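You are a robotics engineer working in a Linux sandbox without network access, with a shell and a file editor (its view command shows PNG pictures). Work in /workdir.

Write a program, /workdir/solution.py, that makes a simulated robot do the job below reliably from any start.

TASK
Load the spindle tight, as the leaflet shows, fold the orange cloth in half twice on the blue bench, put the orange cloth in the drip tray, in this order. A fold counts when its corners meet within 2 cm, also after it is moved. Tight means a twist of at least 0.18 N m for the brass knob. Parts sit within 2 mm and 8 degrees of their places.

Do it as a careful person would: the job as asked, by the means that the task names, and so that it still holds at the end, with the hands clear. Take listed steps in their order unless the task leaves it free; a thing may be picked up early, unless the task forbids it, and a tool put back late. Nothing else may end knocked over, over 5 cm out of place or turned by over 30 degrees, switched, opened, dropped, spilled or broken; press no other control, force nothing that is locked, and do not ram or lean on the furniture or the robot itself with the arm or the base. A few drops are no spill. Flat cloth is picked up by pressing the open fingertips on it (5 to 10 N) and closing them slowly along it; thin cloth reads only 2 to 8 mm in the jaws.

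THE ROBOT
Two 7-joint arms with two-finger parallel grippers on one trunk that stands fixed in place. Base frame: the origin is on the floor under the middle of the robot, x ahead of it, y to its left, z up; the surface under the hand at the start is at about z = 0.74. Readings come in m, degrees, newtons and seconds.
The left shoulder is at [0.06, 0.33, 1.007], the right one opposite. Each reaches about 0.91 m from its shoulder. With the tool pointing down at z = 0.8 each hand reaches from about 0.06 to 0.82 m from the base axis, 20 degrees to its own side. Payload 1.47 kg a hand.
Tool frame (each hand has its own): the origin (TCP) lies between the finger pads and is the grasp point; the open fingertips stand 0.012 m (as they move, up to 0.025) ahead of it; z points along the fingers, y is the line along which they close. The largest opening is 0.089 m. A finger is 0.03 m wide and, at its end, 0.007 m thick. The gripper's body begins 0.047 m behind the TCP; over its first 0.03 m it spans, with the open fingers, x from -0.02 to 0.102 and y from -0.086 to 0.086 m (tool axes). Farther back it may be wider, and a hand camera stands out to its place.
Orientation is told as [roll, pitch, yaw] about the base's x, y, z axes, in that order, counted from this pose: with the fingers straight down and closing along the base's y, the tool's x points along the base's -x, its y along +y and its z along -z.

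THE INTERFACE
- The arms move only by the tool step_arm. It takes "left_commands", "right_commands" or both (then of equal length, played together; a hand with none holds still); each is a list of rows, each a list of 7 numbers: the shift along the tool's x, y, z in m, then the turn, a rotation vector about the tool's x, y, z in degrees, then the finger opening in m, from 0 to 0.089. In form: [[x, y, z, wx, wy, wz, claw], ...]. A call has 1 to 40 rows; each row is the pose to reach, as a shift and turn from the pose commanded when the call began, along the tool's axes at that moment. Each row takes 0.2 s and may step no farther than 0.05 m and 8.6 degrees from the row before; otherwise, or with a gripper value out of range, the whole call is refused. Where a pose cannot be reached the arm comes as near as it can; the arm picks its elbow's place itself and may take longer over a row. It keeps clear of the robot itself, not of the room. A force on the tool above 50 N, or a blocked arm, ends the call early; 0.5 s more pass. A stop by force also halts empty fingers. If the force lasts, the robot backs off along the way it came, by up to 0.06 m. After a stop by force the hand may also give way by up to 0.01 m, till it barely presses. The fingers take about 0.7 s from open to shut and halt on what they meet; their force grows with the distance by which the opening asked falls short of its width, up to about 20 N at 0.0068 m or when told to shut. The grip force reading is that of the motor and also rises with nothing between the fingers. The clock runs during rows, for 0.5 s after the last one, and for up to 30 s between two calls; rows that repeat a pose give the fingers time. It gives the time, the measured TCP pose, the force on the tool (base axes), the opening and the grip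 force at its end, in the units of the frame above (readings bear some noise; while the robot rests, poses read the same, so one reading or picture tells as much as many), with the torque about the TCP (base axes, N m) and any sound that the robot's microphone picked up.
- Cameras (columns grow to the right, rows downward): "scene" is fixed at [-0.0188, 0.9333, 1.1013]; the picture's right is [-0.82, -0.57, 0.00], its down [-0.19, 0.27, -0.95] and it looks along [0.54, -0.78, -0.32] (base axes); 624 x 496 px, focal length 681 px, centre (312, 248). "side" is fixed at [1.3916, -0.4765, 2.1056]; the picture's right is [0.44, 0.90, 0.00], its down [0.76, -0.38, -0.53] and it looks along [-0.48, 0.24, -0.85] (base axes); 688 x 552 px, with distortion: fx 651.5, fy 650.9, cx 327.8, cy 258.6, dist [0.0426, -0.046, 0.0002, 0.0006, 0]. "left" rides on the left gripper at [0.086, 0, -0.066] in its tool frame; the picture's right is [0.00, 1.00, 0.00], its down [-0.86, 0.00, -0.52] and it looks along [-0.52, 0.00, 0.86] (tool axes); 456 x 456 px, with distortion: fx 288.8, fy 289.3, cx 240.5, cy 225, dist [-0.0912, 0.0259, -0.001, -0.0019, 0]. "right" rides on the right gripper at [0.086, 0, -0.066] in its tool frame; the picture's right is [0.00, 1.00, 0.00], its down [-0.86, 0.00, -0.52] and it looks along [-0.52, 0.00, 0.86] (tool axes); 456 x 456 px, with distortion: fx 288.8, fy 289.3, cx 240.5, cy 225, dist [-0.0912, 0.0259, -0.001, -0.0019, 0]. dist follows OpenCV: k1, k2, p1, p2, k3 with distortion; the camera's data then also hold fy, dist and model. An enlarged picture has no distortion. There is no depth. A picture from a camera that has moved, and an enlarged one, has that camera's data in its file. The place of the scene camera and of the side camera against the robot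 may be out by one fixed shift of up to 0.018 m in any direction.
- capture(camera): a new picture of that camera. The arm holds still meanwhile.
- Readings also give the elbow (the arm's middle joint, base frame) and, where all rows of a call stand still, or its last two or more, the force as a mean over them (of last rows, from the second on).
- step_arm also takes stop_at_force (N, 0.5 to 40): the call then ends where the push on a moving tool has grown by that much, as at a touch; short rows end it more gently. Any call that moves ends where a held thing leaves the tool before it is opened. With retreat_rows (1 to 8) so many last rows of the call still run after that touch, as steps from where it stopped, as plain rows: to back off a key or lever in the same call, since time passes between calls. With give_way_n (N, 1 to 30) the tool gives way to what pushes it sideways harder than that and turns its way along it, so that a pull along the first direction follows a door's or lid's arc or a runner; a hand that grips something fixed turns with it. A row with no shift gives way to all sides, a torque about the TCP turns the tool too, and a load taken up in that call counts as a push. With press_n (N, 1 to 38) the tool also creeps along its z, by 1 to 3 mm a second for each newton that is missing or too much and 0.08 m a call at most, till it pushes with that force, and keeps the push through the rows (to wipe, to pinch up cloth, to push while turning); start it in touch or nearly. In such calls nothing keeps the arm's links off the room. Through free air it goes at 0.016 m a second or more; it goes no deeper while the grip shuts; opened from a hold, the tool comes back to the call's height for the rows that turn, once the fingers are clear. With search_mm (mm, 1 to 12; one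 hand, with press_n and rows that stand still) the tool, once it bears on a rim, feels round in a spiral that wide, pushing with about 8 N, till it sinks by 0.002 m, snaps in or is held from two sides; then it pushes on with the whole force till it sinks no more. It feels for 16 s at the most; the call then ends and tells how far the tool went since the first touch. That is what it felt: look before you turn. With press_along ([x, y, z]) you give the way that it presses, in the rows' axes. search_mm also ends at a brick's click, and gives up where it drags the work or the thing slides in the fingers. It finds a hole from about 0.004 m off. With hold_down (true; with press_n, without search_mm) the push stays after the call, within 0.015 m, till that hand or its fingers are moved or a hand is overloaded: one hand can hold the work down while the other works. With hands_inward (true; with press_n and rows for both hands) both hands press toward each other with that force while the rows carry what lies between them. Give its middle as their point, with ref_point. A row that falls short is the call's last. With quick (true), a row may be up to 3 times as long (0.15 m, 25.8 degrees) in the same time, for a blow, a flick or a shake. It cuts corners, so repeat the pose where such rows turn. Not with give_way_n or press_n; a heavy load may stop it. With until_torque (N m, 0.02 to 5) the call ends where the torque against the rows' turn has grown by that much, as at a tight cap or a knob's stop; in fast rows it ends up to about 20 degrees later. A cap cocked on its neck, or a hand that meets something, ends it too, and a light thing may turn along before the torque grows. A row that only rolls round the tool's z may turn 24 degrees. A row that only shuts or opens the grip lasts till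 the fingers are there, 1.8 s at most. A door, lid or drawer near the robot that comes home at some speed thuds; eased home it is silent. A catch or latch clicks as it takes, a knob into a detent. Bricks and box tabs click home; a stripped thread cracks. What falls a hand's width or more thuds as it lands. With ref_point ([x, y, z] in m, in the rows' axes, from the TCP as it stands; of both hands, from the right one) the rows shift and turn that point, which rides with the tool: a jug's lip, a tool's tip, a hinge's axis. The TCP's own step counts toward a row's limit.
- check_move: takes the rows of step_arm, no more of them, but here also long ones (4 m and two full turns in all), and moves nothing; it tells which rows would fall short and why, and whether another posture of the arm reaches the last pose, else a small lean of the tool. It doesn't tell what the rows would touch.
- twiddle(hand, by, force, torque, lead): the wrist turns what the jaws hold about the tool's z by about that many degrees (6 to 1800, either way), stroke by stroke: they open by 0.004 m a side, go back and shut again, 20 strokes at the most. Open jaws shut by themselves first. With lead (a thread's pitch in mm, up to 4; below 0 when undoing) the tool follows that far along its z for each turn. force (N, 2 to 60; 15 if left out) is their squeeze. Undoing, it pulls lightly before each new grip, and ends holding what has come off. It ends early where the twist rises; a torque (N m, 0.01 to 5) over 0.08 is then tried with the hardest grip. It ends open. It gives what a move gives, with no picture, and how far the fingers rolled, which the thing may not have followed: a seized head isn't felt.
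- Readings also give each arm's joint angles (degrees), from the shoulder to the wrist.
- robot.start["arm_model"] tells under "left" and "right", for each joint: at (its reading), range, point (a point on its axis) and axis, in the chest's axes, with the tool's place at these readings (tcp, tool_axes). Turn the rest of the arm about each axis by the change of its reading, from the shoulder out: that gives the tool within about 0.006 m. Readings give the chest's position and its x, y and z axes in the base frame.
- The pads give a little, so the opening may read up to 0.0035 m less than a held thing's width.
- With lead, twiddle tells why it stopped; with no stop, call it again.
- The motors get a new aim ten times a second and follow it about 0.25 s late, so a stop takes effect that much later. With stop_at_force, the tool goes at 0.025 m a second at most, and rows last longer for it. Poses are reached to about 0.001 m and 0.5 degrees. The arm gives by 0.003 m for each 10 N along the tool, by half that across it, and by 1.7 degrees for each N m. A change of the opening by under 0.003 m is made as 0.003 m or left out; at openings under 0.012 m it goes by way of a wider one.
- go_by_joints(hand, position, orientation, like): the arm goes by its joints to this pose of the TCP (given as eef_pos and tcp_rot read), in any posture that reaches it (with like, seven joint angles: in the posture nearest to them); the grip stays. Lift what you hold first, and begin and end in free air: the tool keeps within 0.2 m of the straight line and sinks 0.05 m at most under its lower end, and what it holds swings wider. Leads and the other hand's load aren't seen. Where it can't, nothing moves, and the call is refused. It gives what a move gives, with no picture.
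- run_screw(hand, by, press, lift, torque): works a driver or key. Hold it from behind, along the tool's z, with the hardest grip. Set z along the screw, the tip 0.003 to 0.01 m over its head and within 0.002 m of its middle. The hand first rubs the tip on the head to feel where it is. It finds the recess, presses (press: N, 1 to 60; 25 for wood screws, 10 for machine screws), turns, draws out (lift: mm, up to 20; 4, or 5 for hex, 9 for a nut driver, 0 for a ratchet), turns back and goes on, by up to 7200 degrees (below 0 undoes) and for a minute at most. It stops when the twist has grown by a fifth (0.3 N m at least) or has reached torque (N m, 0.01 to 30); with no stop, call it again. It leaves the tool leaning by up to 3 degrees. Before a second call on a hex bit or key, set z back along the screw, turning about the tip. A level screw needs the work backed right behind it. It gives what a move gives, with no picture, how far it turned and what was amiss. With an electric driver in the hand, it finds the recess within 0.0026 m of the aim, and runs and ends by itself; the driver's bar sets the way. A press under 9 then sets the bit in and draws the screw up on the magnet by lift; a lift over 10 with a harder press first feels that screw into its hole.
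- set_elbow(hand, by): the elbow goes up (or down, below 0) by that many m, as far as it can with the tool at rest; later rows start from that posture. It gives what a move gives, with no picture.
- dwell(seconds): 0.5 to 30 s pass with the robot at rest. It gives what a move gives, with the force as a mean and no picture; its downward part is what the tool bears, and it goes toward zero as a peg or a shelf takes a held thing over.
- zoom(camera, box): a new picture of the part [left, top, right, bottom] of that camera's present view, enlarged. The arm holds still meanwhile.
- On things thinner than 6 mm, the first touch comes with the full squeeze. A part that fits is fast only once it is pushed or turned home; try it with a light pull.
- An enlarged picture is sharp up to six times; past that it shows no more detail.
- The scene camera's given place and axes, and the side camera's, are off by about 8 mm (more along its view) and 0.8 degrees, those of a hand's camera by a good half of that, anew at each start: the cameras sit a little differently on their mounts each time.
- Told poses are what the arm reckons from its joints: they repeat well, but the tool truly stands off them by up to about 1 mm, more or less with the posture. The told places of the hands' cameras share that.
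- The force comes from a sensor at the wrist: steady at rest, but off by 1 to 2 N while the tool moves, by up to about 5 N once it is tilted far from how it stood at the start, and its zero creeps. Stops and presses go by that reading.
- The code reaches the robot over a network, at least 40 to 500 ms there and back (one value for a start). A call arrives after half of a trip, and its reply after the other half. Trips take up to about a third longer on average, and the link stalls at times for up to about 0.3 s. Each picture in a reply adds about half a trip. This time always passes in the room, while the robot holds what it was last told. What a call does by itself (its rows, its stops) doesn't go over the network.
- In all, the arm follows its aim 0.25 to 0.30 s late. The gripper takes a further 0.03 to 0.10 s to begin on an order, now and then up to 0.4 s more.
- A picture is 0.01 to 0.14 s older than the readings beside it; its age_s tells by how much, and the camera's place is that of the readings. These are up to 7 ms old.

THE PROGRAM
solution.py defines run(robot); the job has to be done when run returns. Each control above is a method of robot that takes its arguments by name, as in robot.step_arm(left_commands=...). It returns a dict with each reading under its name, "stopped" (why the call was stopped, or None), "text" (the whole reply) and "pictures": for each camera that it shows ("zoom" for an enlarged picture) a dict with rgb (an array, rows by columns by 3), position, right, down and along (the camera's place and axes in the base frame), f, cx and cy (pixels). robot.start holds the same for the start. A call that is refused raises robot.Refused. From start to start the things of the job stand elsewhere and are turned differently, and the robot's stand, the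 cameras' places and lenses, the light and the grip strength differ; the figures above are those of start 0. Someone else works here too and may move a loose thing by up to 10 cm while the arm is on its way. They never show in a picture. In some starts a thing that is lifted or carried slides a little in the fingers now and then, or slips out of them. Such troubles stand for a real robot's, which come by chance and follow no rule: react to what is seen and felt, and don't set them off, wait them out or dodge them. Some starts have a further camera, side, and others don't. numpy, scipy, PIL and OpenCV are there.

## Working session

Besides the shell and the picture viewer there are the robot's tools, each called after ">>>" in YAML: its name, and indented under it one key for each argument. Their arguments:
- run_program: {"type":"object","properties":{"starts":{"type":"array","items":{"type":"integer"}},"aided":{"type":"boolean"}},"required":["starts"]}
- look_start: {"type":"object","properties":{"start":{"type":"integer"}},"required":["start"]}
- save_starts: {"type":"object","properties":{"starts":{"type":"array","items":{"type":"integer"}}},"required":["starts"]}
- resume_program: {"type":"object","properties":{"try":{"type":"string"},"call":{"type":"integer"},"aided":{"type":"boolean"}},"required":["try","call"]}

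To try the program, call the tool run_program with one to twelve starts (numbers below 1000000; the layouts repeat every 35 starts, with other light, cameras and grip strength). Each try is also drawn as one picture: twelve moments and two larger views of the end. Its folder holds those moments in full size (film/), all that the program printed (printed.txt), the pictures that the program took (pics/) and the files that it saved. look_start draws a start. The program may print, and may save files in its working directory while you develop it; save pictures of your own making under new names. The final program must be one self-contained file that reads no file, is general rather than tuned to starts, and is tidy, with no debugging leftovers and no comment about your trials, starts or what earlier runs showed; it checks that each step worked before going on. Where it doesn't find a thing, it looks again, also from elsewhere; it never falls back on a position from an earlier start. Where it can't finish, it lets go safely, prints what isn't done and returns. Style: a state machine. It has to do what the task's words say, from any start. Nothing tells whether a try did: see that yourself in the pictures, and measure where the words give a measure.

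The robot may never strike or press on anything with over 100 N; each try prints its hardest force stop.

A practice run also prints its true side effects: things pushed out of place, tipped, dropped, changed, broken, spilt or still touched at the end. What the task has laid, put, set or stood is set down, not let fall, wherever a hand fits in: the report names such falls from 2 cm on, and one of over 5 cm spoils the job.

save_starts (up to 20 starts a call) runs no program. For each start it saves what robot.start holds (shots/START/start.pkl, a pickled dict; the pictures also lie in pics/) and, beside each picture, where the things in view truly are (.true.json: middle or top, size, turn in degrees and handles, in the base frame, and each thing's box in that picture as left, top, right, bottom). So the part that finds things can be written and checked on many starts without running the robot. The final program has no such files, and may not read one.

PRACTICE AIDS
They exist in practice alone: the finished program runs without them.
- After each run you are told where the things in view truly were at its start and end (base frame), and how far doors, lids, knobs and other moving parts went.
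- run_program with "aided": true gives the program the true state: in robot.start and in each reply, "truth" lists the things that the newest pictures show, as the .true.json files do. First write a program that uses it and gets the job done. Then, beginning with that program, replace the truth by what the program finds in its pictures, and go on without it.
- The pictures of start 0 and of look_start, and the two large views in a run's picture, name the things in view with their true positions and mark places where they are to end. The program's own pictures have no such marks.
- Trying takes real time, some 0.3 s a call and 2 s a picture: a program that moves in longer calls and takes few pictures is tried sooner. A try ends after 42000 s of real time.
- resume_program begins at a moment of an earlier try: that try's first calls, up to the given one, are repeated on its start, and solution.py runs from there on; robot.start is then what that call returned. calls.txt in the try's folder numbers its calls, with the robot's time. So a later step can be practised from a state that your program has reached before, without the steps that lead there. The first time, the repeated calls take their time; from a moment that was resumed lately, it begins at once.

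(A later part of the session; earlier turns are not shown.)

>>> run_program:
  starts: [105,108,111,114,117,120,123,126,129,132,135,138]

```text
start 105: the program ran to its end; ended at 763 s after 347 calls; force stops 0; side effects: none; picture: runs/063_start105/film.png
truly, at the start (base frame, m): dipping spindle middle [0.558, 0.13, 0.795], turned -176.0 degrees; white spacer middle [0.641, 0.12, 0.747], turned -160.0 degrees; large stator middle [0.415, 0.253, 0.75], turned 59.0 degrees; white spacer middle [0.626, 0.206, 0.747], turned 55.0 degrees; medium stator middle [0.47, 0.134, 0.748], turned 82.0 degrees; white spacer middle [0.566, 0.404, 0.747], turned -103.0 degrees; small stator middle [0.426, 0.331, 0.747], turned -12.0 degrees; brass knob middle [0.355, 0.401, 0.751], turned -77.0 degrees; orange cloth middle [0.455, -0.135, 0.741], its own corners [[0.314, 0.017, 0.741], [0.299, -0.271, 0.741], [0.596, -0.287, 0.741], [0.608, -0.004, 0.741]], 100% lying open; blue bench top [0.6, -0.1, 0.74], turned -90.0 degrees; drip tray top [0.495, -0.453, 0.744], turned -82.0 degrees; leaflet middle [0.816, 0.261, 0.873], turned -89.0 degrees; drip tray middle [0.495, -0.453, 0.75], turned -82.0 degrees
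truly, at the end (base frame, m): dipping spindle middle [0.561, 0.133, 0.795], turned -177.0 degrees; white spacer middle [0.561, 0.134, 0.755], turned -161.0 degrees; large stator middle [0.561, 0.133, 0.772], turned 60.0 degrees; white spacer middle [0.561, 0.133, 0.789], turned 57.0 degrees; medium stator middle [0.561, 0.133, 0.804], turned 84.0 degrees; white spacer middle [0.561, 0.133, 0.82], turned -92.0 degrees; small stator middle [0.561, 0.133, 0.834], turned -12.0 degrees; brass knob middle [0.561, 0.133, 0.853], turned 83.0 degrees; orange cloth middle [0.505, -0.464, 0.748], its own corners [[0.569, -0.385, 0.748], [0.565, -0.388, 0.746], [0.569, -0.396, 0.745], [0.565, -0.389, 0.75]], 26% lying open; blue bench top [0.6, -0.1, 0.74], turned -90.0 degrees; drip tray top [0.495, -0.453, 0.744], turned -82.0 degrees; drip tray middle [0.495, -0.453, 0.75], turned -82.0 degrees
fold_again: the fingers did not catch all the layers of the cloth
fold_again: the fingers did not catch all the layers of the cloth
fold_again: the fingers did not catch all the layers of the cloth
The spindle is loaded tight and the folded cloth lies in the drip tray.

start 108: the program ran to its end; ended at 730 s after 327 calls; force stops 0; side effects: none; picture: runs/063_start108/film.png
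truly, at the start (base frame, m): dipping spindle middle [0.623, 0.326, 0.795], turned 17.0 degrees; white spacer middle [0.523, 0.258, 0.747], turned 48.0 degrees; large stator middle [0.515, 0.104, 0.75], turned -142.0 degrees; white spacer middle [0.349, 0.195, 0.747], turned 46.0 degrees; medium stator middle [0.409, 0.251, 0.748], turned 1.0 degrees; white spacer middle [0.414, 0.085, 0.747], turned 76.0 degrees; small stator middle [0.57, 0.214, 0.747], turned 6.0 degrees; brass knob middle [0.467, 0.398, 0.751], turned 154.0 degrees; orange cloth middle [0.488, -0.132, 0.741], its own corners [[0.328, 0.0, 0.741], [0.351, -0.288, 0.741], [0.648, -0.264, 0.741], [0.622, 0.018, 0.741]], 100% lying open; blue bench top [0.6, -0.1, 0.74], turned -90.0 degrees; drip tray top [0.525, -0.445, 0.744], turned -99.0 degrees; leaflet middle [0.791, 0.192, 0.873], turned -90.0 degrees; drip tray middle [0.525, -0.445, 0.75], turned -99.0 degrees
truly, at the end (base frame, m): dipping spindle middle [0.628, 0.329, 0.795], turned 17.0 degrees; white spacer middle [0.628, 0.329, 0.755], turned 9.0 degrees; large stator middle [0.628, 0.329, 0.772], turned -142.0 degrees; white spacer middle [0.628, 0.329, 0.789], turned 47.0 degrees; medium stator middle [0.628, 0.329, 0.804], turned 0.0 degrees; white spacer middle [0.628, 0.329, 0.82], turned 144.0 degrees; small stator middle [0.628, 0.329, 0.834], turned 3.0 degrees; brass knob middle [0.628, 0.329, 0.853], turned 154.0 degrees; orange cloth middle [0.531, -0.441, 0.747], its own corners [[0.611, -0.381, 0.748], [0.609, -0.382, 0.746], [0.609, -0.389, 0.745], [0.607, -0.384, 0.75]], 26% lying open; blue bench top [0.6, -0.1, 0.74], turned -90.0 degrees; drip tray top [0.525, -0.445, 0.744], turned -99.0 degrees; drip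 tray middle [0.525, -0.445, 0.75], turned -99.0 degrees
fetch: the spacer is not where it was
thread: stopped in row 13 (left hand): the held thing left the tool; the commanded pose is now the measured one
The spindle is loaded tight and the folded cloth lies in the drip tray.

start 111: the program ran to its end; ended at 671 s after 293 calls; force stops 0; side effects: none; picture: runs/063_start111/film.png
truly, at the start (base frame, m): dipping spindle middle [0.567, 0.241, 0.795], turned -108.0 degrees; white spacer middle [0.503, 0.314, 0.747], turned -100.0 degrees; large stator middle [0.381, 0.224, 0.75], turned 113.0 degrees; white spacer middle [0.552, 0.125, 0.747], turned 135.0 degrees; medium stator middle [0.252, 0.237, 0.748], turned 24.0 degrees; white spacer middle [0.386, 0.381, 0.747], turned 119.0 degrees; small stator middle [0.315, 0.12, 0.747], turned -103.0 degrees; brass knob middle [0.238, 0.103, 0.751], turned -131.0 degrees; orange cloth middle [0.42, -0.07, 0.741], its own corners [[0.285, 0.088, 0.741], [0.259, -0.2, 0.741], [0.555, -0.227, 0.741], [0.578, 0.056, 0.741]], 100% lying open; blue bench top [0.55, -0.05, 0.74], turned -90.0 degrees; drip tray top [0.507, -0.365, 0.744], turned -86.0 degrees; leaflet middle [0.754, 0.255, 0.873], turned -97.0 degrees; drip tray middle [0.507, -0.365, 0.75], turned -86.0 degrees
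truly, at the end (base frame, m): dipping spindle middle [0.57, 0.242, 0.795], turned -108.0 degrees; white spacer middle [0.57, 0.242, 0.755], turned -100.0 degrees; large stator middle [0.571, 0.242, 0.772], turned 113.0 degrees; white spacer middle [0.571, 0.242, 0.789], turned 134.0 degrees; medium stator middle [0.571, 0.242, 0.804], turned 20.0 degrees; white spacer middle [0.57, 0.242, 0.82], turned 117.0 degrees; small stator middle [0.57, 0.242, 0.834], turned -103.0 degrees; brass knob middle [0.57, 0.242, 0.853], turned -43.0 degrees; orange cloth middle [0.519, -0.362, 0.747], its own corners [[0.584, -0.285, 0.748], [0.58, -0.285, 0.746], [0.585, -0.294, 0.745], [0.581, -0.289, 0.75]], 26% lying open; blue bench top [0.55, -0.05, 0.74], turned -90.0 degrees; drip tray top [0.507, -0.365, 0.744], turned -86.0 degrees; drip tray middle [0.507, -0.365, 0.75], turned -86.0 degrees
The spindle is loaded tight and the folded cloth lies in the drip tray.

start 114: the program ran to its end; ended at 1392 s after 627 calls; force stops 0; side effects: none; picture: runs/063_start114/film.png
truly, at the start (base frame, m): dipping spindle middle [0.57, 0.218, 0.795], turned 51.0 degrees; white spacer middle [0.45, 0.308, 0.747], turned -107.0 degrees; large stator middle [0.606, 0.063, 0.75], turned 178.0 degrees; white spacer middle [0.272, 0.135, 0.747], turned 5.0 degrees; medium stator middle [0.525, 0.111, 0.748], turned -61.0 degrees; white spacer middle [0.394, 0.151, 0.747], turned -33.0 degrees; small stator middle [0.293, 0.409, 0.747], turned -172.0 degrees; brass knob middle [0.436, 0.223, 0.751], turned -91.0 degrees; orange cloth middle [0.445, -0.127, 0.741], its own corners [[0.322, 0.04, 0.741], [0.275, -0.245, 0.741], [0.568, -0.294, 0.741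], [0.612, -0.014, 0.741]], 100% lying open; blue bench top [0.55, -0.1, 0.74], turned -90.0 degrees; drip tray top [0.415, -0.487, 0.744], turned -55.0 degrees; leaflet middle [0.756, 0.149, 0.873], turned -93.0 degrees; drip tray middle [0.415, -0.487, 0.75], turned -55.0 degrees
truly, at the end (base frame, m): dipping spindle middle [0.57, 0.22, 0.795], turned 51.0 degrees; white spacer middle [0.571, 0.22, 0.755], turned -143.0 degrees; large stator middle [0.57, 0.22, 0.772], turned 172.0 degrees; white spacer middle [0.571, 0.22, 0.82], turned 82.0 degrees; medium stator middle [0.57, 0.219, 0.804], turned -63.0 degrees; white spacer middle [0.57, 0.219, 0.789], turned -40.0 degrees; small stator middle [0.57, 0.22, 0.834], turned -90.0 degrees; brass knob middle [0.57, 0.22, 0.853], turned 23.0 degrees; orange cloth middle [0.428, -0.484, 0.749], its own corners [[0.445, -0.384, 0.747], [0.438, -0.387, 0.745], [0.475, -0.397, 0.745], [0.449, -0.39, 0.749]], 27% lying open; blue bench top [0.55, -0.1, 0.74], turned -90.0 degrees; drip tray top [0.415, -0.487, 0.744], turned -55.0 degrees; drip tray middle [0.415, -0.487, 0.75], turned -55.0 degrees
thread: stopped in row 10 (left hand): the held thing left the tool; the commanded pose is now the measured one
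thread: stopped in row 6 (left hand): the held thing left the tool; the commanded pose is now the measured one
hold_base: stopped in row 5 (left hand): the held thing left the tool; the commanded pose is now the measured one
fold_again: the fingers did not catch all the layers of the cloth
fold_again: the fingers did not catch all the layers of the cloth
fold_again: the fingers did not catch all the layers of the cloth
fold_again: the fingers did not catch all the layers of the cloth
fold_again: the fingers did not catch all the layers of the cloth
stow: the fingers did not catch all the layers of the cloth
stow: the fingers did not catch all the layers of the cloth
stow: the fingers did not catch all the layers of the cloth
The spindle is loaded tight and the folded cloth lies in the drip tray.

start 117: the program ran to its end; ended at 623 s after 303 calls; force stops 0; side effects: none; picture: runs/063_start117/film.png
truly, at the start (base frame, m): dipping spindle middle [0.573, 0.119, 0.795], turned -86.0 degrees; white spacer middle [0.47, 0.13, 0.747], turned 95.0 degrees; large stator middle [0.391, 0.093, 0.75], turned -129.0 degrees; white spacer middle [0.559, 0.226, 0.747], turned -155.0 degrees; medium stator middle [0.489, 0.324, 0.748], turned 53.0 degrees; white spacer middle [0.505, 0.167, 0.747], turned -25.0 degrees; small stator middle [0.449, 0.215, 0.747], turned 164.0 degrees; brass knob middle [0.337, 0.381, 0.751], turned 173.0 degrees; orange cloth middle [0.485, -0.119, 0.741], its own corners [[0.353, 0.041, 0.741], [0.321, -0.246, 0.741], [0.617, -0.279, 0.741], [0.646, 0.003, 0.741]], 100% lying open; blue bench top [0.6, -0.1, 0.74], turned -90.0 degrees; drip tray top [0.527, -0.395, 0.744], turned -89.0 degrees; drip tray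 middle [0.527, -0.395, 0.75], turned -89.0 degrees; leaflet middle [0.773, 0.238, 0.873], turned -98.0 degrees
truly, at the end (base frame, m): dipping spindle middle [0.572, 0.119, 0.795], turned -86.0 degrees; white spacer middle [0.573, 0.119, 0.789], turned 96.0 degrees; large stator middle [0.572, 0.12, 0.772], turned -33.0 degrees; white spacer middle [0.572, 0.12, 0.82], turned -155.0 degrees; medium stator middle [0.572, 0.12, 0.804], turned 53.0 degrees; white spacer middle [0.572, 0.119, 0.755], turned -25.0 degrees; small stator middle [0.572, 0.12, 0.834], turned 164.0 degrees; brass knob middle [0.572, 0.119, 0.853], turned 45.0 degrees; orange cloth middle [0.531, -0.4, 0.747], its own corners [[0.6, -0.328, 0.748], [0.597, -0.327, 0.746], [0.6, -0.336, 0.745], [0.597, -0.331, 0.75]], 25% lying open; blue bench top [0.6, -0.1, 0.74], turned -90.0 degrees; drip tray top [0.527, -0.395, 0.744], turned -89.0 degrees; drip tray middle [0.527, -0.395, 0.75], turned -89.0 degrees
fetch: the large stator is not where it was
The spindle is loaded tight and the folded cloth lies in the drip tray.

start 120: the program ran to its end; ended at 571 s after 273 calls; force stops 0; side effects: none; picture: runs/063_start120/film.png
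truly, at the start (base frame, m): dipping spindle middle [0.559, 0.096, 0.795], turned 179.0 degrees; white spacer middle [0.393, 0.26, 0.747], turned 70.0 degrees; large stator middle [0.366, 0.156, 0.75], turned 93.0 degrees; white spacer middle [0.462, 0.141, 0.747], turned 101.0 degrees; medium stator middle [0.538, 0.182, 0.748], turned -24.0 degrees; white spacer middle [0.331, 0.084, 0.747], turned 163.0 degrees; small stator middle [0.365, 0.435, 0.747], turned 136.0 degrees; brass knob middle [0.626, 0.305, 0.751], turned -167.0 degrees; orange cloth middle [0.518, -0.112, 0.741], its own corners [[0.349, 0.008, 0.741], [0.394, -0.278, 0.741], [0.688, -0.231, 0.741], [0.641, 0.048, 0.741]], 100% lying open; blue bench top [0.6, -0.1, 0.74], turned -90.0 degrees; drip tray top [0.561, -0.468, 0.744], turned -122.0 degrees; leaflet middle [0.796, 0.205, 0.873], turned -90.0 degrees
truly, at the end (base frame, m): dipping spindle middle [0.561, 0.097, 0.795], turned 179.0 degrees; white spacer middle [0.561, 0.097, 0.82], turned 64.0 degrees; large stator middle [0.561, 0.097, 0.772], turned 90.0 degrees; white spacer middle [0.561, 0.097, 0.755], turned 101.0 degrees; medium stator middle [0.561, 0.097, 0.804], turned -27.0 degrees; white spacer middle [0.562, 0.097, 0.789], turned 160.0 degrees; small stator middle [0.561, 0.096, 0.834], turned 121.0 degrees; brass knob middle [0.561, 0.097, 0.853], turned 127.0 degrees; orange cloth middle [0.563, -0.468, 0.747], its own corners [[0.661, -0.442, 0.748], [0.657, -0.441, 0.747], [0.655, -0.448, 0.745], [0.656, -0.444, 0.75]], 27% lying open; blue bench top [0.6, -0.1, 0.74], turned -90.0 degrees; drip tray top [0.561, -0.468, 0.744], turned -122.0 degrees; drip tray middle [0.561, -0.468, 0.75], turned -122.0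 degrees
The spindle is loaded tight and the folded cloth lies in the drip tray.

start 123: the program ran to its end; ended at 603 s after 278 calls; force stops 0; side effects: none; picture: runs/063_start123/film.png
truly, at the start (base frame, m): dipping spindle middle [0.496, 0.229, 0.795], turned 59.0 degrees; white spacer middle [0.349, 0.231, 0.747], turned -87.0 degrees; large stator middle [0.433, 0.122, 0.75], turned -112.0 degrees; white spacer middle [0.351, 0.068, 0.747], turned 97.0 degrees; medium stator middle [0.545, 0.413, 0.748], turned -78.0 degrees; white spacer middle [0.648, 0.271, 0.747], turned -43.0 degrees; small stator middle [0.544, 0.072, 0.747], turned -79.0 degrees; brass knob middle [0.365, 0.289, 0.751], turned -142.0 degrees; orange cloth middle [0.481, -0.127, 0.741], its own corners [[0.371, 0.049, 0.741], [0.302, -0.232, 0.741], [0.591, -0.303, 0.741], [0.656, -0.026, 0.741]], 100% lying open; blue bench top [0.6, -0.1, 0.74], turned -90.0 degrees; drip tray top [0.492, -0.442, 0.744], turned -74.0 degrees
truly, at the end (base frame, m): dipping spindle middle [0.5, 0.231, 0.795], turned 59.0 degrees; white spacer middle [0.5, 0.231, 0.755], turned -88.0 degrees; large stator middle [0.5, 0.231, 0.772], turned -114.0 degrees; white spacer middle [0.5, 0.231, 0.82], turned 94.0 degrees; medium stator middle [0.5, 0.231, 0.804], turned -80.0 degrees; white spacer middle [0.5, 0.231, 0.789], turned -45.0 degrees; small stator middle [0.5, 0.231, 0.834], turned -81.0 degrees; brass knob middle [0.5, 0.231, 0.853], turned -74.0 degrees; orange cloth middle [0.497, -0.446, 0.747], its own corners [[0.543, -0.357, 0.748], [0.539, -0.357, 0.746], [0.547, -0.366, 0.745], [0.542, -0.362, 0.75]], 26% lying open; blue bench top [0.6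, -0.1, 0.74], turned -90.0 degrees; drip tray top [0.492, -0.442, 0.744], turned -74.0 degrees; drip tray middle [0.492, -0.442, 0.75], turned -74.0 degrees
The spindle is loaded tight and the folded cloth lies in the drip tray.

start 126: the program ran to its end; ended at 616 s after 291 calls; force stops 0; side effects: none; picture: runs/063_start126/film.png
truly, at the start (base frame, m): dipping spindle middle [0.578, 0.078, 0.795], turned -85.0 degrees; white spacer middle [0.424, 0.077, 0.747], turned -66.0 degrees; large stator middle [0.587, 0.183, 0.75], turned -30.0 degrees; white spacer middle [0.549, 0.334, 0.747], turned 18.0 degrees; medium stator middle [0.496, 0.217, 0.748], turned -167.0 degrees; white spacer middle [0.561, 0.242, 0.747], turned 39.0 degrees; small stator middle [0.384, 0.285, 0.747], turned -23.0 degrees; brass knob middle [0.391, 0.225, 0.751], turned -39.0 degrees; orange cloth middle [0.48, -0.182, 0.741], its own corners [[0.338, -0.031, 0.741], [0.325, -0.319, 0.741], [0.623, -0.333, 0.741], [0.632, -0.049, 0.741]], 100% lying open; blue bench top [0.65, -0.15, 0.74], turned -90.0 degrees; drip tray top [0.6, -0.472, 0.744], turned -106.0 degrees; leaflet middle [0.809, 0.112, 0.873], turned -97.0 degrees; drip tray middle [0.6, -0.472, 0.75], turned -106.0 degrees
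truly, at the end (base frame, m): dipping spindle middle [0.581, 0.08, 0.795], turned -85.0 degrees; white spacer middle [0.581, 0.08, 0.755], turned -66.0 degrees; large stator middle [0.581, 0.08, 0.772], turned -28.0 degrees; white spacer middle [0.581, 0.08, 0.82], turned 20.0 degrees; medium stator middle [0.581, 0.08, 0.804], turned -164.0 degrees; white spacer middle [0.581, 0.08, 0.789], turned 42.0 degrees; small stator middle [0.581, 0.08, 0.834], turned -20.0 degrees; brass knob middle [0.581, 0.08, 0.853], turned 10.0 degrees; orange cloth middle [0.598, -0.475, 0.748], its own corners [[0.683, -0.422, 0.748], [0.681, -0.421, 0.746], [0.681, -0.431, 0.745], [0.68, -0.424, 0.75]], 26% lying open; blue bench top [0.65, -0.15, 0.74], turned -90.0 degrees; drip tray top [0.6, -0.472, 0.744], turned -106.0 degrees; drip tray middle [0.6, -0.472, 0.75], turned -106.0 degrees
The spindle is loaded tight and the folded cloth lies in the drip tray.

start 129: the program ran to its end; ended at 589 s after 274 calls; force stops 0; side effects: none; picture: runs/063_start129/film.png
truly, at the start (base frame, m): dipping spindle middle [0.473, 0.109, 0.795], turned -118.0 degrees; white spacer middle [0.291, 0.091, 0.747], turned -8.0 degrees; large stator middle [0.664, 0.128, 0.75], turned -68.0 degrees; white spacer middle [0.317, 0.217, 0.747], turned -147.0 degrees; medium stator middle [0.448, 0.332, 0.748], turned -47.0 degrees; white spacer middle [0.345, 0.254, 0.747], turned -73.0 degrees; small stator middle [0.379, 0.08, 0.747], turned 151.0 degrees; brass knob middle [0.514, 0.189, 0.751], turned -75.0 degrees; orange cloth middle [0.464, -0.135, 0.741], its own corners [[0.326, 0.02, 0.741], [0.306, -0.268, 0.741], [0.603, -0.29, 0.741], [0.619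, -0.006, 0.741]], 100% lying open; blue bench top [0.6, -0.1, 0.74], turned -90.0 degrees; drip tray top [0.523, -0.498, 0.744], turned -100.0 degrees
truly, at the end (base frame, m): dipping spindle middle [0.473, 0.113, 0.795], turned -117.0 degrees; white spacer middle [0.473, 0.113, 0.755], turned -8.0 degrees; large stator middle [0.474, 0.113, 0.772], turned -69.0 degrees; white spacer middle [0.474, 0.112, 0.789], turned -146.0 degrees; medium stator middle [0.473, 0.113, 0.804], turned -50.0 degrees; white spacer middle [0.474, 0.113, 0.82], turned -76.0 degrees; small stator middle [0.474, 0.113, 0.834], turned 149.0 degrees; brass knob middle [0.473, 0.113, 0.853], turned -117.0 degrees; orange cloth middle [0.529, -0.503, 0.748], its own corners [[0.607, -0.439, 0.748], [0.603, -0.44, 0.746], [0.606, -0.45, 0.745], [0.603, -0.442, 0.75]], 26% lying open; blue bench top [0.6, -0.1, 0.74], turned -90.0 degrees; drip tray top [0.523, -0.498, 0.744], turned -100.0 degrees; drip tray middle [0.523, -0.498, 0.75], turned -100.0 degrees
The spindle is loaded tight and the folded cloth lies in the drip tray.

start 132: the program ran to its end; ended at 746 s after 308 calls; force stops 0; side effects: none; picture: runs/063_start132/film.png
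truly, at the start (base frame, m): dipping spindle middle [0.676, 0.164, 0.795], turned 7.0 degrees; white spacer middle [0.591, 0.143, 0.747], turned -60.0 degrees; large stator middle [0.394, 0.397, 0.75], turned 116.0 degrees; white spacer middle [0.487, 0.371, 0.747], turned 74.0 degrees; medium stator middle [0.407, 0.284, 0.748], turned -122.0 degrees; white spacer middle [0.391, 0.164, 0.747], turned -64.0 degrees; small stator middle [0.727, 0.354, 0.747], turned -7.0 degrees; brass knob middle [0.552, 0.256, 0.751], turned -96.0 degrees; orange cloth middle [0.469, -0.026, 0.741], its own corners [[0.315, 0.114, 0.741], [0.325, -0.175, 0.741], [0.623, -0.165, 0.741], [0.61, 0.118, 0.741]], 100% lying open; blue bench top [0.65, -0.05, 0.74], turned -90.0 degrees; drip tray top [0.472, -0.414, 0.744], turned -72.0 degrees; drip tray middle [0.472, -0.414, 0.75], turned -72.0 degrees
truly, at the end (base frame, m): dipping spindle middle [0.682, 0.166, 0.795], turned 5.0 degrees; white spacer middle [0.682, 0.166, 0.755], turned 88.0 degrees; large stator middle [0.682, 0.166, 0.772], turned 115.0 degrees; white spacer middle [0.682, 0.166, 0.789], turned 73.0 degrees; medium stator middle [0.682, 0.166, 0.804], turned -128.0 degrees; white spacer middle [0.682, 0.166, 0.82], turned -65.0 degrees; small stator middle [0.682, 0.165, 0.834], turned -18.0 degrees; brass knob middle [0.682, 0.166, 0.853], turned 124.0 degrees; orange cloth middle [0.478, -0.417, 0.747], its own corners [[0.523, -0.326, 0.748], [0.519, -0.328, 0.747], [0.524, -0.336, 0.745], [0.52, -0.331, 0.75]], 27% lying open; blue bench top [0.65, -0.05, 0.74], turned -90.0 degrees; drip tray top [0.472, -0.414, 0.744], turned -72.0 degrees; drip tray middle [0.472, -0.414, 0.75], turned -72.0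 degrees
calibrate: the medium stator is not where it was
The spindle is loaded tight and the folded cloth lies in the drip tray.

start 135: the program ran to its end; ended at 600 s after 312 calls; force stops 0; side effects: none; picture: runs/063_start135/film.png
truly, at the start (base frame, m): dipping spindle middle [0.314, 0.337, 0.795], turned 168.0 degrees; white spacer middle [0.383, 0.067, 0.747], turned -154.0 degrees; large stator middle [0.59, 0.311, 0.75], turned -145.0 degrees; white spacer middle [0.381, 0.149, 0.747], turned 8.0 degrees; medium stator middle [0.499, 0.256, 0.748], turned -129.0 degrees; white spacer middle [0.483, 0.133, 0.747], turned 180.0 degrees; small stator middle [0.432, 0.197, 0.747], turned -20.0 degrees; brass knob middle [0.559, 0.132, 0.751], turned 100.0 degrees; orange cloth middle [0.419, -0.096, 0.741], its own corners [[0.265, 0.043, 0.741], [0.276, -0.246, 0.741], [0.573, -0.235, 0.741], [0.56, 0.049, 0.741]], 100% lying open; blue bench top [0.6, -0.1, 0.74], turned -90.0 degrees; drip tray top [0.495, -0.416, 0.744], turned -62.0 degrees; leaflet middle [0.767, 0.119, 0.873], turned -92.0 degrees; drip tray middle [0.495, -0.416, 0.75], turned -62.0 degrees
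truly, at the end (base frame, m): dipping spindle middle [0.316, 0.343, 0.795], turned 168.0 degrees; white spacer middle [0.316, 0.343, 0.82], turned -155.0 degrees; large stator middle [0.317, 0.344, 0.772], turned 159.0 degrees; white spacer middle [0.316, 0.344, 0.755], turned 10.0 degrees; medium stator middle [0.316, 0.344, 0.804], turned -128.0 degrees; white spacer middle [0.316, 0.344, 0.789], turned -179.0 degrees; small stator middle [0.316, 0.344, 0.834], turned -19.0 degrees; brass knob middle [0.316, 0.343, 0.853], turned -140.0 degrees; orange cloth middle [0.498, -0.416, 0.747], its own corners [[0.528, -0.32, 0.748], [0.527, -0.322, 0.747], [0.531, -0.327, 0.745], [0.527, -0.326, 0.75]], 27% lying open; blue bench top [0.6, -0.1, 0.74], turned -90.0 degrees; drip tray top [0.495, -0.416, 0.744], turned -62.0 degrees; drip tray middle [0.495, -0.416, 0.75], turned -62.0 degrees
lift_off: stopped in row 7 (left hand): the held thing left the tool; the commanded pose is now the measured one
The spindle is loaded tight and the folded cloth lies in the drip tray.

start 138: the program ran to its end; ended at 796 s after 378 calls; force stops 0; side effects: none; picture: runs/063_start138/film.png
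truly, at the start (base frame, m): dipping spindle middle [0.535, 0.353, 0.795], turned 107.0 degrees; white spacer middle [0.4, 0.38, 0.747], turned 149.0 degrees; large stator middle [0.541, 0.251, 0.75], turned 124.0 degrees; white spacer middle [0.259, 0.32, 0.747], turned -22.0 degrees; medium stator middle [0.312, 0.308, 0.748], turned -92.0 degrees; white spacer middle [0.563, 0.179, 0.747], turned -107.0 degrees; small stator middle [0.31, 0.148, 0.747], turned 67.0 degrees; brass knob middle [0.372, 0.29, 0.751], turned 34.0 degrees; orange cloth middle [0.443, -0.077, 0.741], its own corners [[0.295, 0.068, 0.741], [0.293, -0.22, 0.741], [0.591, -0.222, 0.741], [0.59, 0.061, 0.741]], 98% lying open; blue bench top [0.55, -0.05, 0.74], turned -90.0 degrees; drip tray top [0.387, -0.427, 0.744], turned -94.0 degrees; leaflet middle [0.731, 0.254, 0.873], turned -93.0 degrees; drip tray middle [0.387, -0.427, 0.75], turned -94.0 degrees
truly, at the end (base frame, m): dipping spindle middle [0.535, 0.355, 0.795], turned 107.0 degrees; white spacer middle [0.535, 0.355, 0.755], turned 134.0 degrees; large stator middle [0.535, 0.355, 0.772], turned -134.0 degrees; white spacer middle [0.535, 0.355, 0.82], turned -20.0 degrees; medium stator middle [0.535, 0.355, 0.804], turned 9.0 degrees; white spacer middle [0.535, 0.355, 0.789], turned -102.0 degrees; small stator middle [0.535, 0.354, 0.834], turned 75.0 degrees; brass knob middle [0.535, 0.355, 0.853], turned 12.0 degrees; orange cloth middle [0.392, -0.434, 0.748], its own corners [[0.47, -0.372, 0.748], [0.467, -0.374, 0.746], [0.469, -0.377, 0.745], [0.467, -0.373, 0.75]], 26% lying open; blue bench top [0.55, -0.05, 0.74], turned -90.0 degrees; drip tray top [0.387, -0.427, 0.744], turned -94.0 degrees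; drip tray middle [0.387, -0.427, 0.75], turned -94.0 degrees
lift_off: stopped in row 7 (left hand): the held thing left the tool; the commanded pose is now the measured one
lift_off: stopped in row 6 (left hand): the held thing left the tool; the commanded pose is now the measured one
fold_again: the fingers did not catch all the layers of the cloth
fold_again: the fingers did not catch all the layers of the cloth
The spindle is loaded tight and the folded cloth lies in the drip tray.
```

```bash
cd /workdir; ls runs/063_start114 runs/063_start114/film; ls runs/063_start114/pics | grep png | tail -40 | tr '\n' ' '; tail -n 170 runs/063_start114/calls.txt | cut -c1-110 | head -60; cat lf; cat dev/gen_res.py; cat src/s_res.py
```

```text
runs/063_start114:
calls.txt
film
film.png
pics
printed.txt
solution.py

runs/063_start114/film:
00_0s.png
01_37s.png
02_85s.png
03_129s.png
04_204s.png
05_317s.png
06_434s.png
07_699s.png
08_834s.png
09_986s.png
10_1219s.png
11_1392s.png
381_zoom.png 385_zoom.png 392_zoom.png 396_zoom.png 404_zoom.png 437_zoom.png 439_left.png 444_left.png 447_right.png 460_left.png 465_left.png 468_right.png 484_left.png 489_left.png 492_right.png 509_left.png 514_left.png 517_right.png 533_left.png 538_left.png 541_right.png 557_left.png 562_left.png 565_right.png 581_left.png 586_left.png 589_right.png 601_left.png 605_right.png 609_right.png 624_left.png 627_right.png 631_right.png 647_left.png 650_right.png 654_right.png 669_left.png 673_right.png 677_right.png 687_right.png 458 998.7 s step_arm
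459 1000.2 s step_arm
460 1000.6 s capture
461 1002.7 s step_arm
462 1004.0 s step_arm
463 1004.4 s capture
464 1006.2 s step_arm
465 1008.5 s step_arm
466 1019.6 s step_arm
467 1021.1 s step_arm
468 1022.5 s step_arm
469 1024.2 s step_arm
470 1028.0 s step_arm
471 1030.6 s step_arm
472 1032.5 s step_arm
473 1035.0 s step_arm
474 1037.5 s step_arm
475 1038.7 s set_elbow
476 1042.8 s step_arm
477 1048.1 s step_arm
478 1048.5 s capture
479 1053.8 s step_arm
480 1057.3 s step_arm
481 1059.2 s step_arm
482 1060.5 s step_arm
483 1060.9 s capture
484 1063.1 s step_arm
485 1064.3 s step_arm
486 1064.7 s capture
487 1066.5 s step_arm
488 1068.8 s step_arm
489 1073.3 s step_arm
490 1074.9 s step_arm
491 1076.2 s step_arm
492 1077.9 s step_arm
493 1081.0 s step_arm
494 1083.2 s step_arm
495 1085.1 s step_arm
496 1088.0 s step_arm
497 1090.5 s step_arm
498 1091.7 s set_elbow
499 1095.8 s step_arm
500 1101.1 s step_arm
501 1101.5 s capture
502 1106.9 s step_arm
503 1111.7 s step_arm
504 1113.6 s step_arm
505 1114.9 s step_arm
506 1115.3 s capture
507 1117.4 s step_arm
508 1118.7 s step_arm
509 1119.0 s capture
510 1120.8 s step_arm
511 1123.2 s step_arm
512 1128.9 s step_arm
513 1131.2 s step_arm
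514 1132.5 s step_arm
515 1134.2 s step_arm
516 1137.6 s step_arm
517 1139.5 s step_arm
#!/bin/bash
# lf RUN...: second fold and stow
for r in "$@"; do for d in /workdir/runs/${r}_*; do echo "${d##*/} $(awk '/fold_again/{f=1} f&&/^pinch/{printf "%s ",$0} f&&/^cloth/{sub(/.*own/,"");if($NF<200)printf "%s ",$0} f&&/PRINT/&&!/loaded tight and|all the layers/{printf "%s ",substr($0,7,50)} /rror/{print}' $d/dbg.txt | sed 's/pinch //g; s/0\.00/./g; s/near [0-9]* //g; s/, /,/g; s/\],\[/ /g; s/\[\[/(/g; s/\]\]/)/g')"; done; done
import sys,re,pickle,numpy as np
T={}
for r in sys.argv[1:]:
    L=open(f'runs/{r}/dbg.txt').read().split('\n'); i=next(i for i,l in enumerate(L) if 'fold_again' in l); j=max(k for k in range(i) if 'inspect_cloth' in L[k])
    n=int(L[j][1:L[j].index(']')]); t=float(L[j].split()[-1]); P=pickle.load(open(f'runs/{r}/log.pkl','rb'))
    fix=[e['fix'] for e in P if e['cam']=='left'][-1]; sp=[e['found'] for e in P if e.get('kind')=='spindle' and 'found' in e][-1]
    mid=[float(x) for x in re.search(r'cloth \[(.*?)\]',L[i-1])[1].split()]
    T[t]=(fix.tolist(),sp[:2].tolist(),mid); print(r,n,t)
open('src/s_res.py','w').write(f'''RES_ = {T}
def START(job):
    arms = job.arms; fix, sp, mid = RES_[min(RES_, key=lambda t: abs(t - arms.reply['time_s']))]
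    arms.robot.start['pictures'] = dict(arms.robot.capture(camera=LEFT)['pictures'], **arms.robot.capture(camera=RIGHT)['pictures'])
    job.tight = job.calibrated = True; job.loaded = 7; job.folds = 0; job.eyes.fix[LEFT] = np.array(fix); job.spindle = Thing(DISC, sp); job.cloth = Cloth(at(mid, BENCH), 0.0, 0.15, 0.3)
    job.wake = job.inspect_cloth; job.run()
''')
RES_ = {512.1: ([0.0020452798980297453, -0.0008190182266248631, -0.003646197177365956, -0.001901761198927784, -0.001824533348332919, -0.003316486480035086], [0.5259125943809737, 0.36140894466171086], [0.448, -0.143]), 602.9: ([0.0018692146050593031, -0.0034624639468855854, 0.006973327146539051, -0.002850316773488152, 0.0025028096012620926, -0.004461282608949278], [0.5014338398032026, 0.16274849538068345], [0.469, -0.072]), 558.0: ([-0.004536011814079712, -0.0027118856500763138, 0.0014284608166269706, -0.0004746782958127504, 0.003485430545748044, -0.003338802969755826], [0.5664145424139156, 0.09814336648523216], [0.469, -0.12]), 632.4: ([-0.0037144147438051686, 0.00444207682020856, -0.0006473672947987164, 3.435842884777867e-05, 0.0034033661242585628, -0.003384552886050968], [0.6014483390904953, 0.11015588995903793], [0.468, -0.148])}
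def START(job):
    arms = job.arms; fix, sp, mid = RES_[min(RES_, key=lambda t: abs(t - arms.reply['time_s']))]
    arms.robot.start['pictures'] = dict(arms.robot.capture(camera=LEFT)['pictures'], **arms.robot.capture(camera=RIGHT)['pictures'])
    job.tight = job.calibrated = True; job.loaded = 7; job.folds = 0; job.eyes.fix[LEFT] = np.array(fix); job.spindle = Thing(DISC, sp); job.cloth = Cloth(at(mid, BENCH), 0.0, 0.15, 0.3)
    job.wake = job.inspect_cloth; job.run()
```

View /workdir/runs/063_start114/film.png

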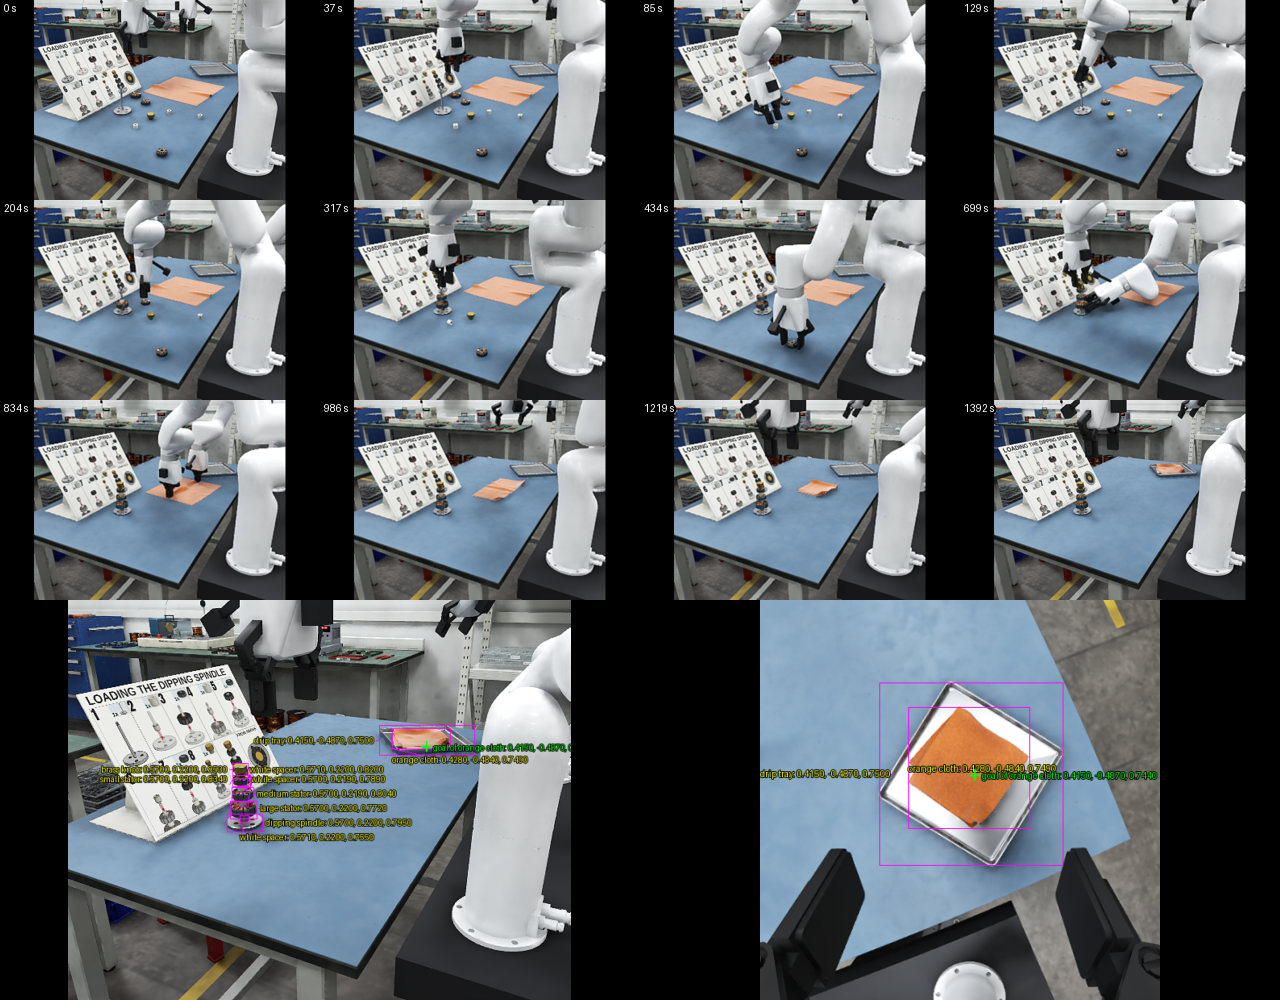

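```bash
cd /workdir && cat > /tmp/m.py <<'EOF'
import sys,cv2,numpy as np,glob
def crop(f):
    im=cv2.imread(f); b,g,r=[im[...,i].astype(int) for i in range(3)]
    m=((r>b*1.8)&(r>g*1.35)&(r>90)).astype(np.uint8); n,l,s,c=cv2.connectedComponentsWithStats(m); k=1+s[1:,4].argmax(); x,y=c[k].astype(int)
    im=cv2.copyMakeBorder(im,130,130,130,130,0); im=im[y:y+260,x:x+260]; im=cv2.resize(im,None,fx=1.25,fy=1.25,interpolation=cv2.INTER_CUBIC)
    cv2.putText(im,f.split('/')[1][-3:]+' '+f.split('/')[-1][:-4],(3,14),0,0.5,(255,255,255),1); return im
fs=[]
for a in sys.argv[1:]:
    r,ns=a.split(':'); fs+=[glob.glob(f'runs/{r}/pics/{n}_*.png')[0] for n in ns.split(',')]
ims=[crop(f) for f in fs]
while len(ims)%4: ims.append(ims[0]*0)
cv2.imwrite('v.png',np.vstack([np.hstack(ims[i:i+4]) for i in range(0,len(ims),4)]))
EOF
for s in 105 138; do ls runs/063_start$s/pics | grep 'png' | grep -v zoom | tail -22 | tr '\n' ' '; echo; done; python3 /tmp/m.py 063_start114:439,460,484,509,533,557,581,601,624,647,669,687
```

```text
015_left.png 045_left.png 055_left.png 258_left.png 263_left.png 267_right.png 281_left.png 286_left.png 290_right.png 306_left.png 311_left.png 314_right.png 331_left.png 336_left.png 339_right.png 356_left.png 361_left.png 364_right.png 377_left.png 380_right.png 384_right.png 395_right.png 
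046_left.png 052_left.png 100_left.png 105_left.png 177_left.png 180_left.png 314_left.png 320_left.png 323_right.png 336_left.png 342_left.png 345_right.png 361_left.png 366_left.png 369_right.png 385_left.png 391_left.png 394_right.png 408_left.png 411_right.png 415_right.png 425_right.png 
```

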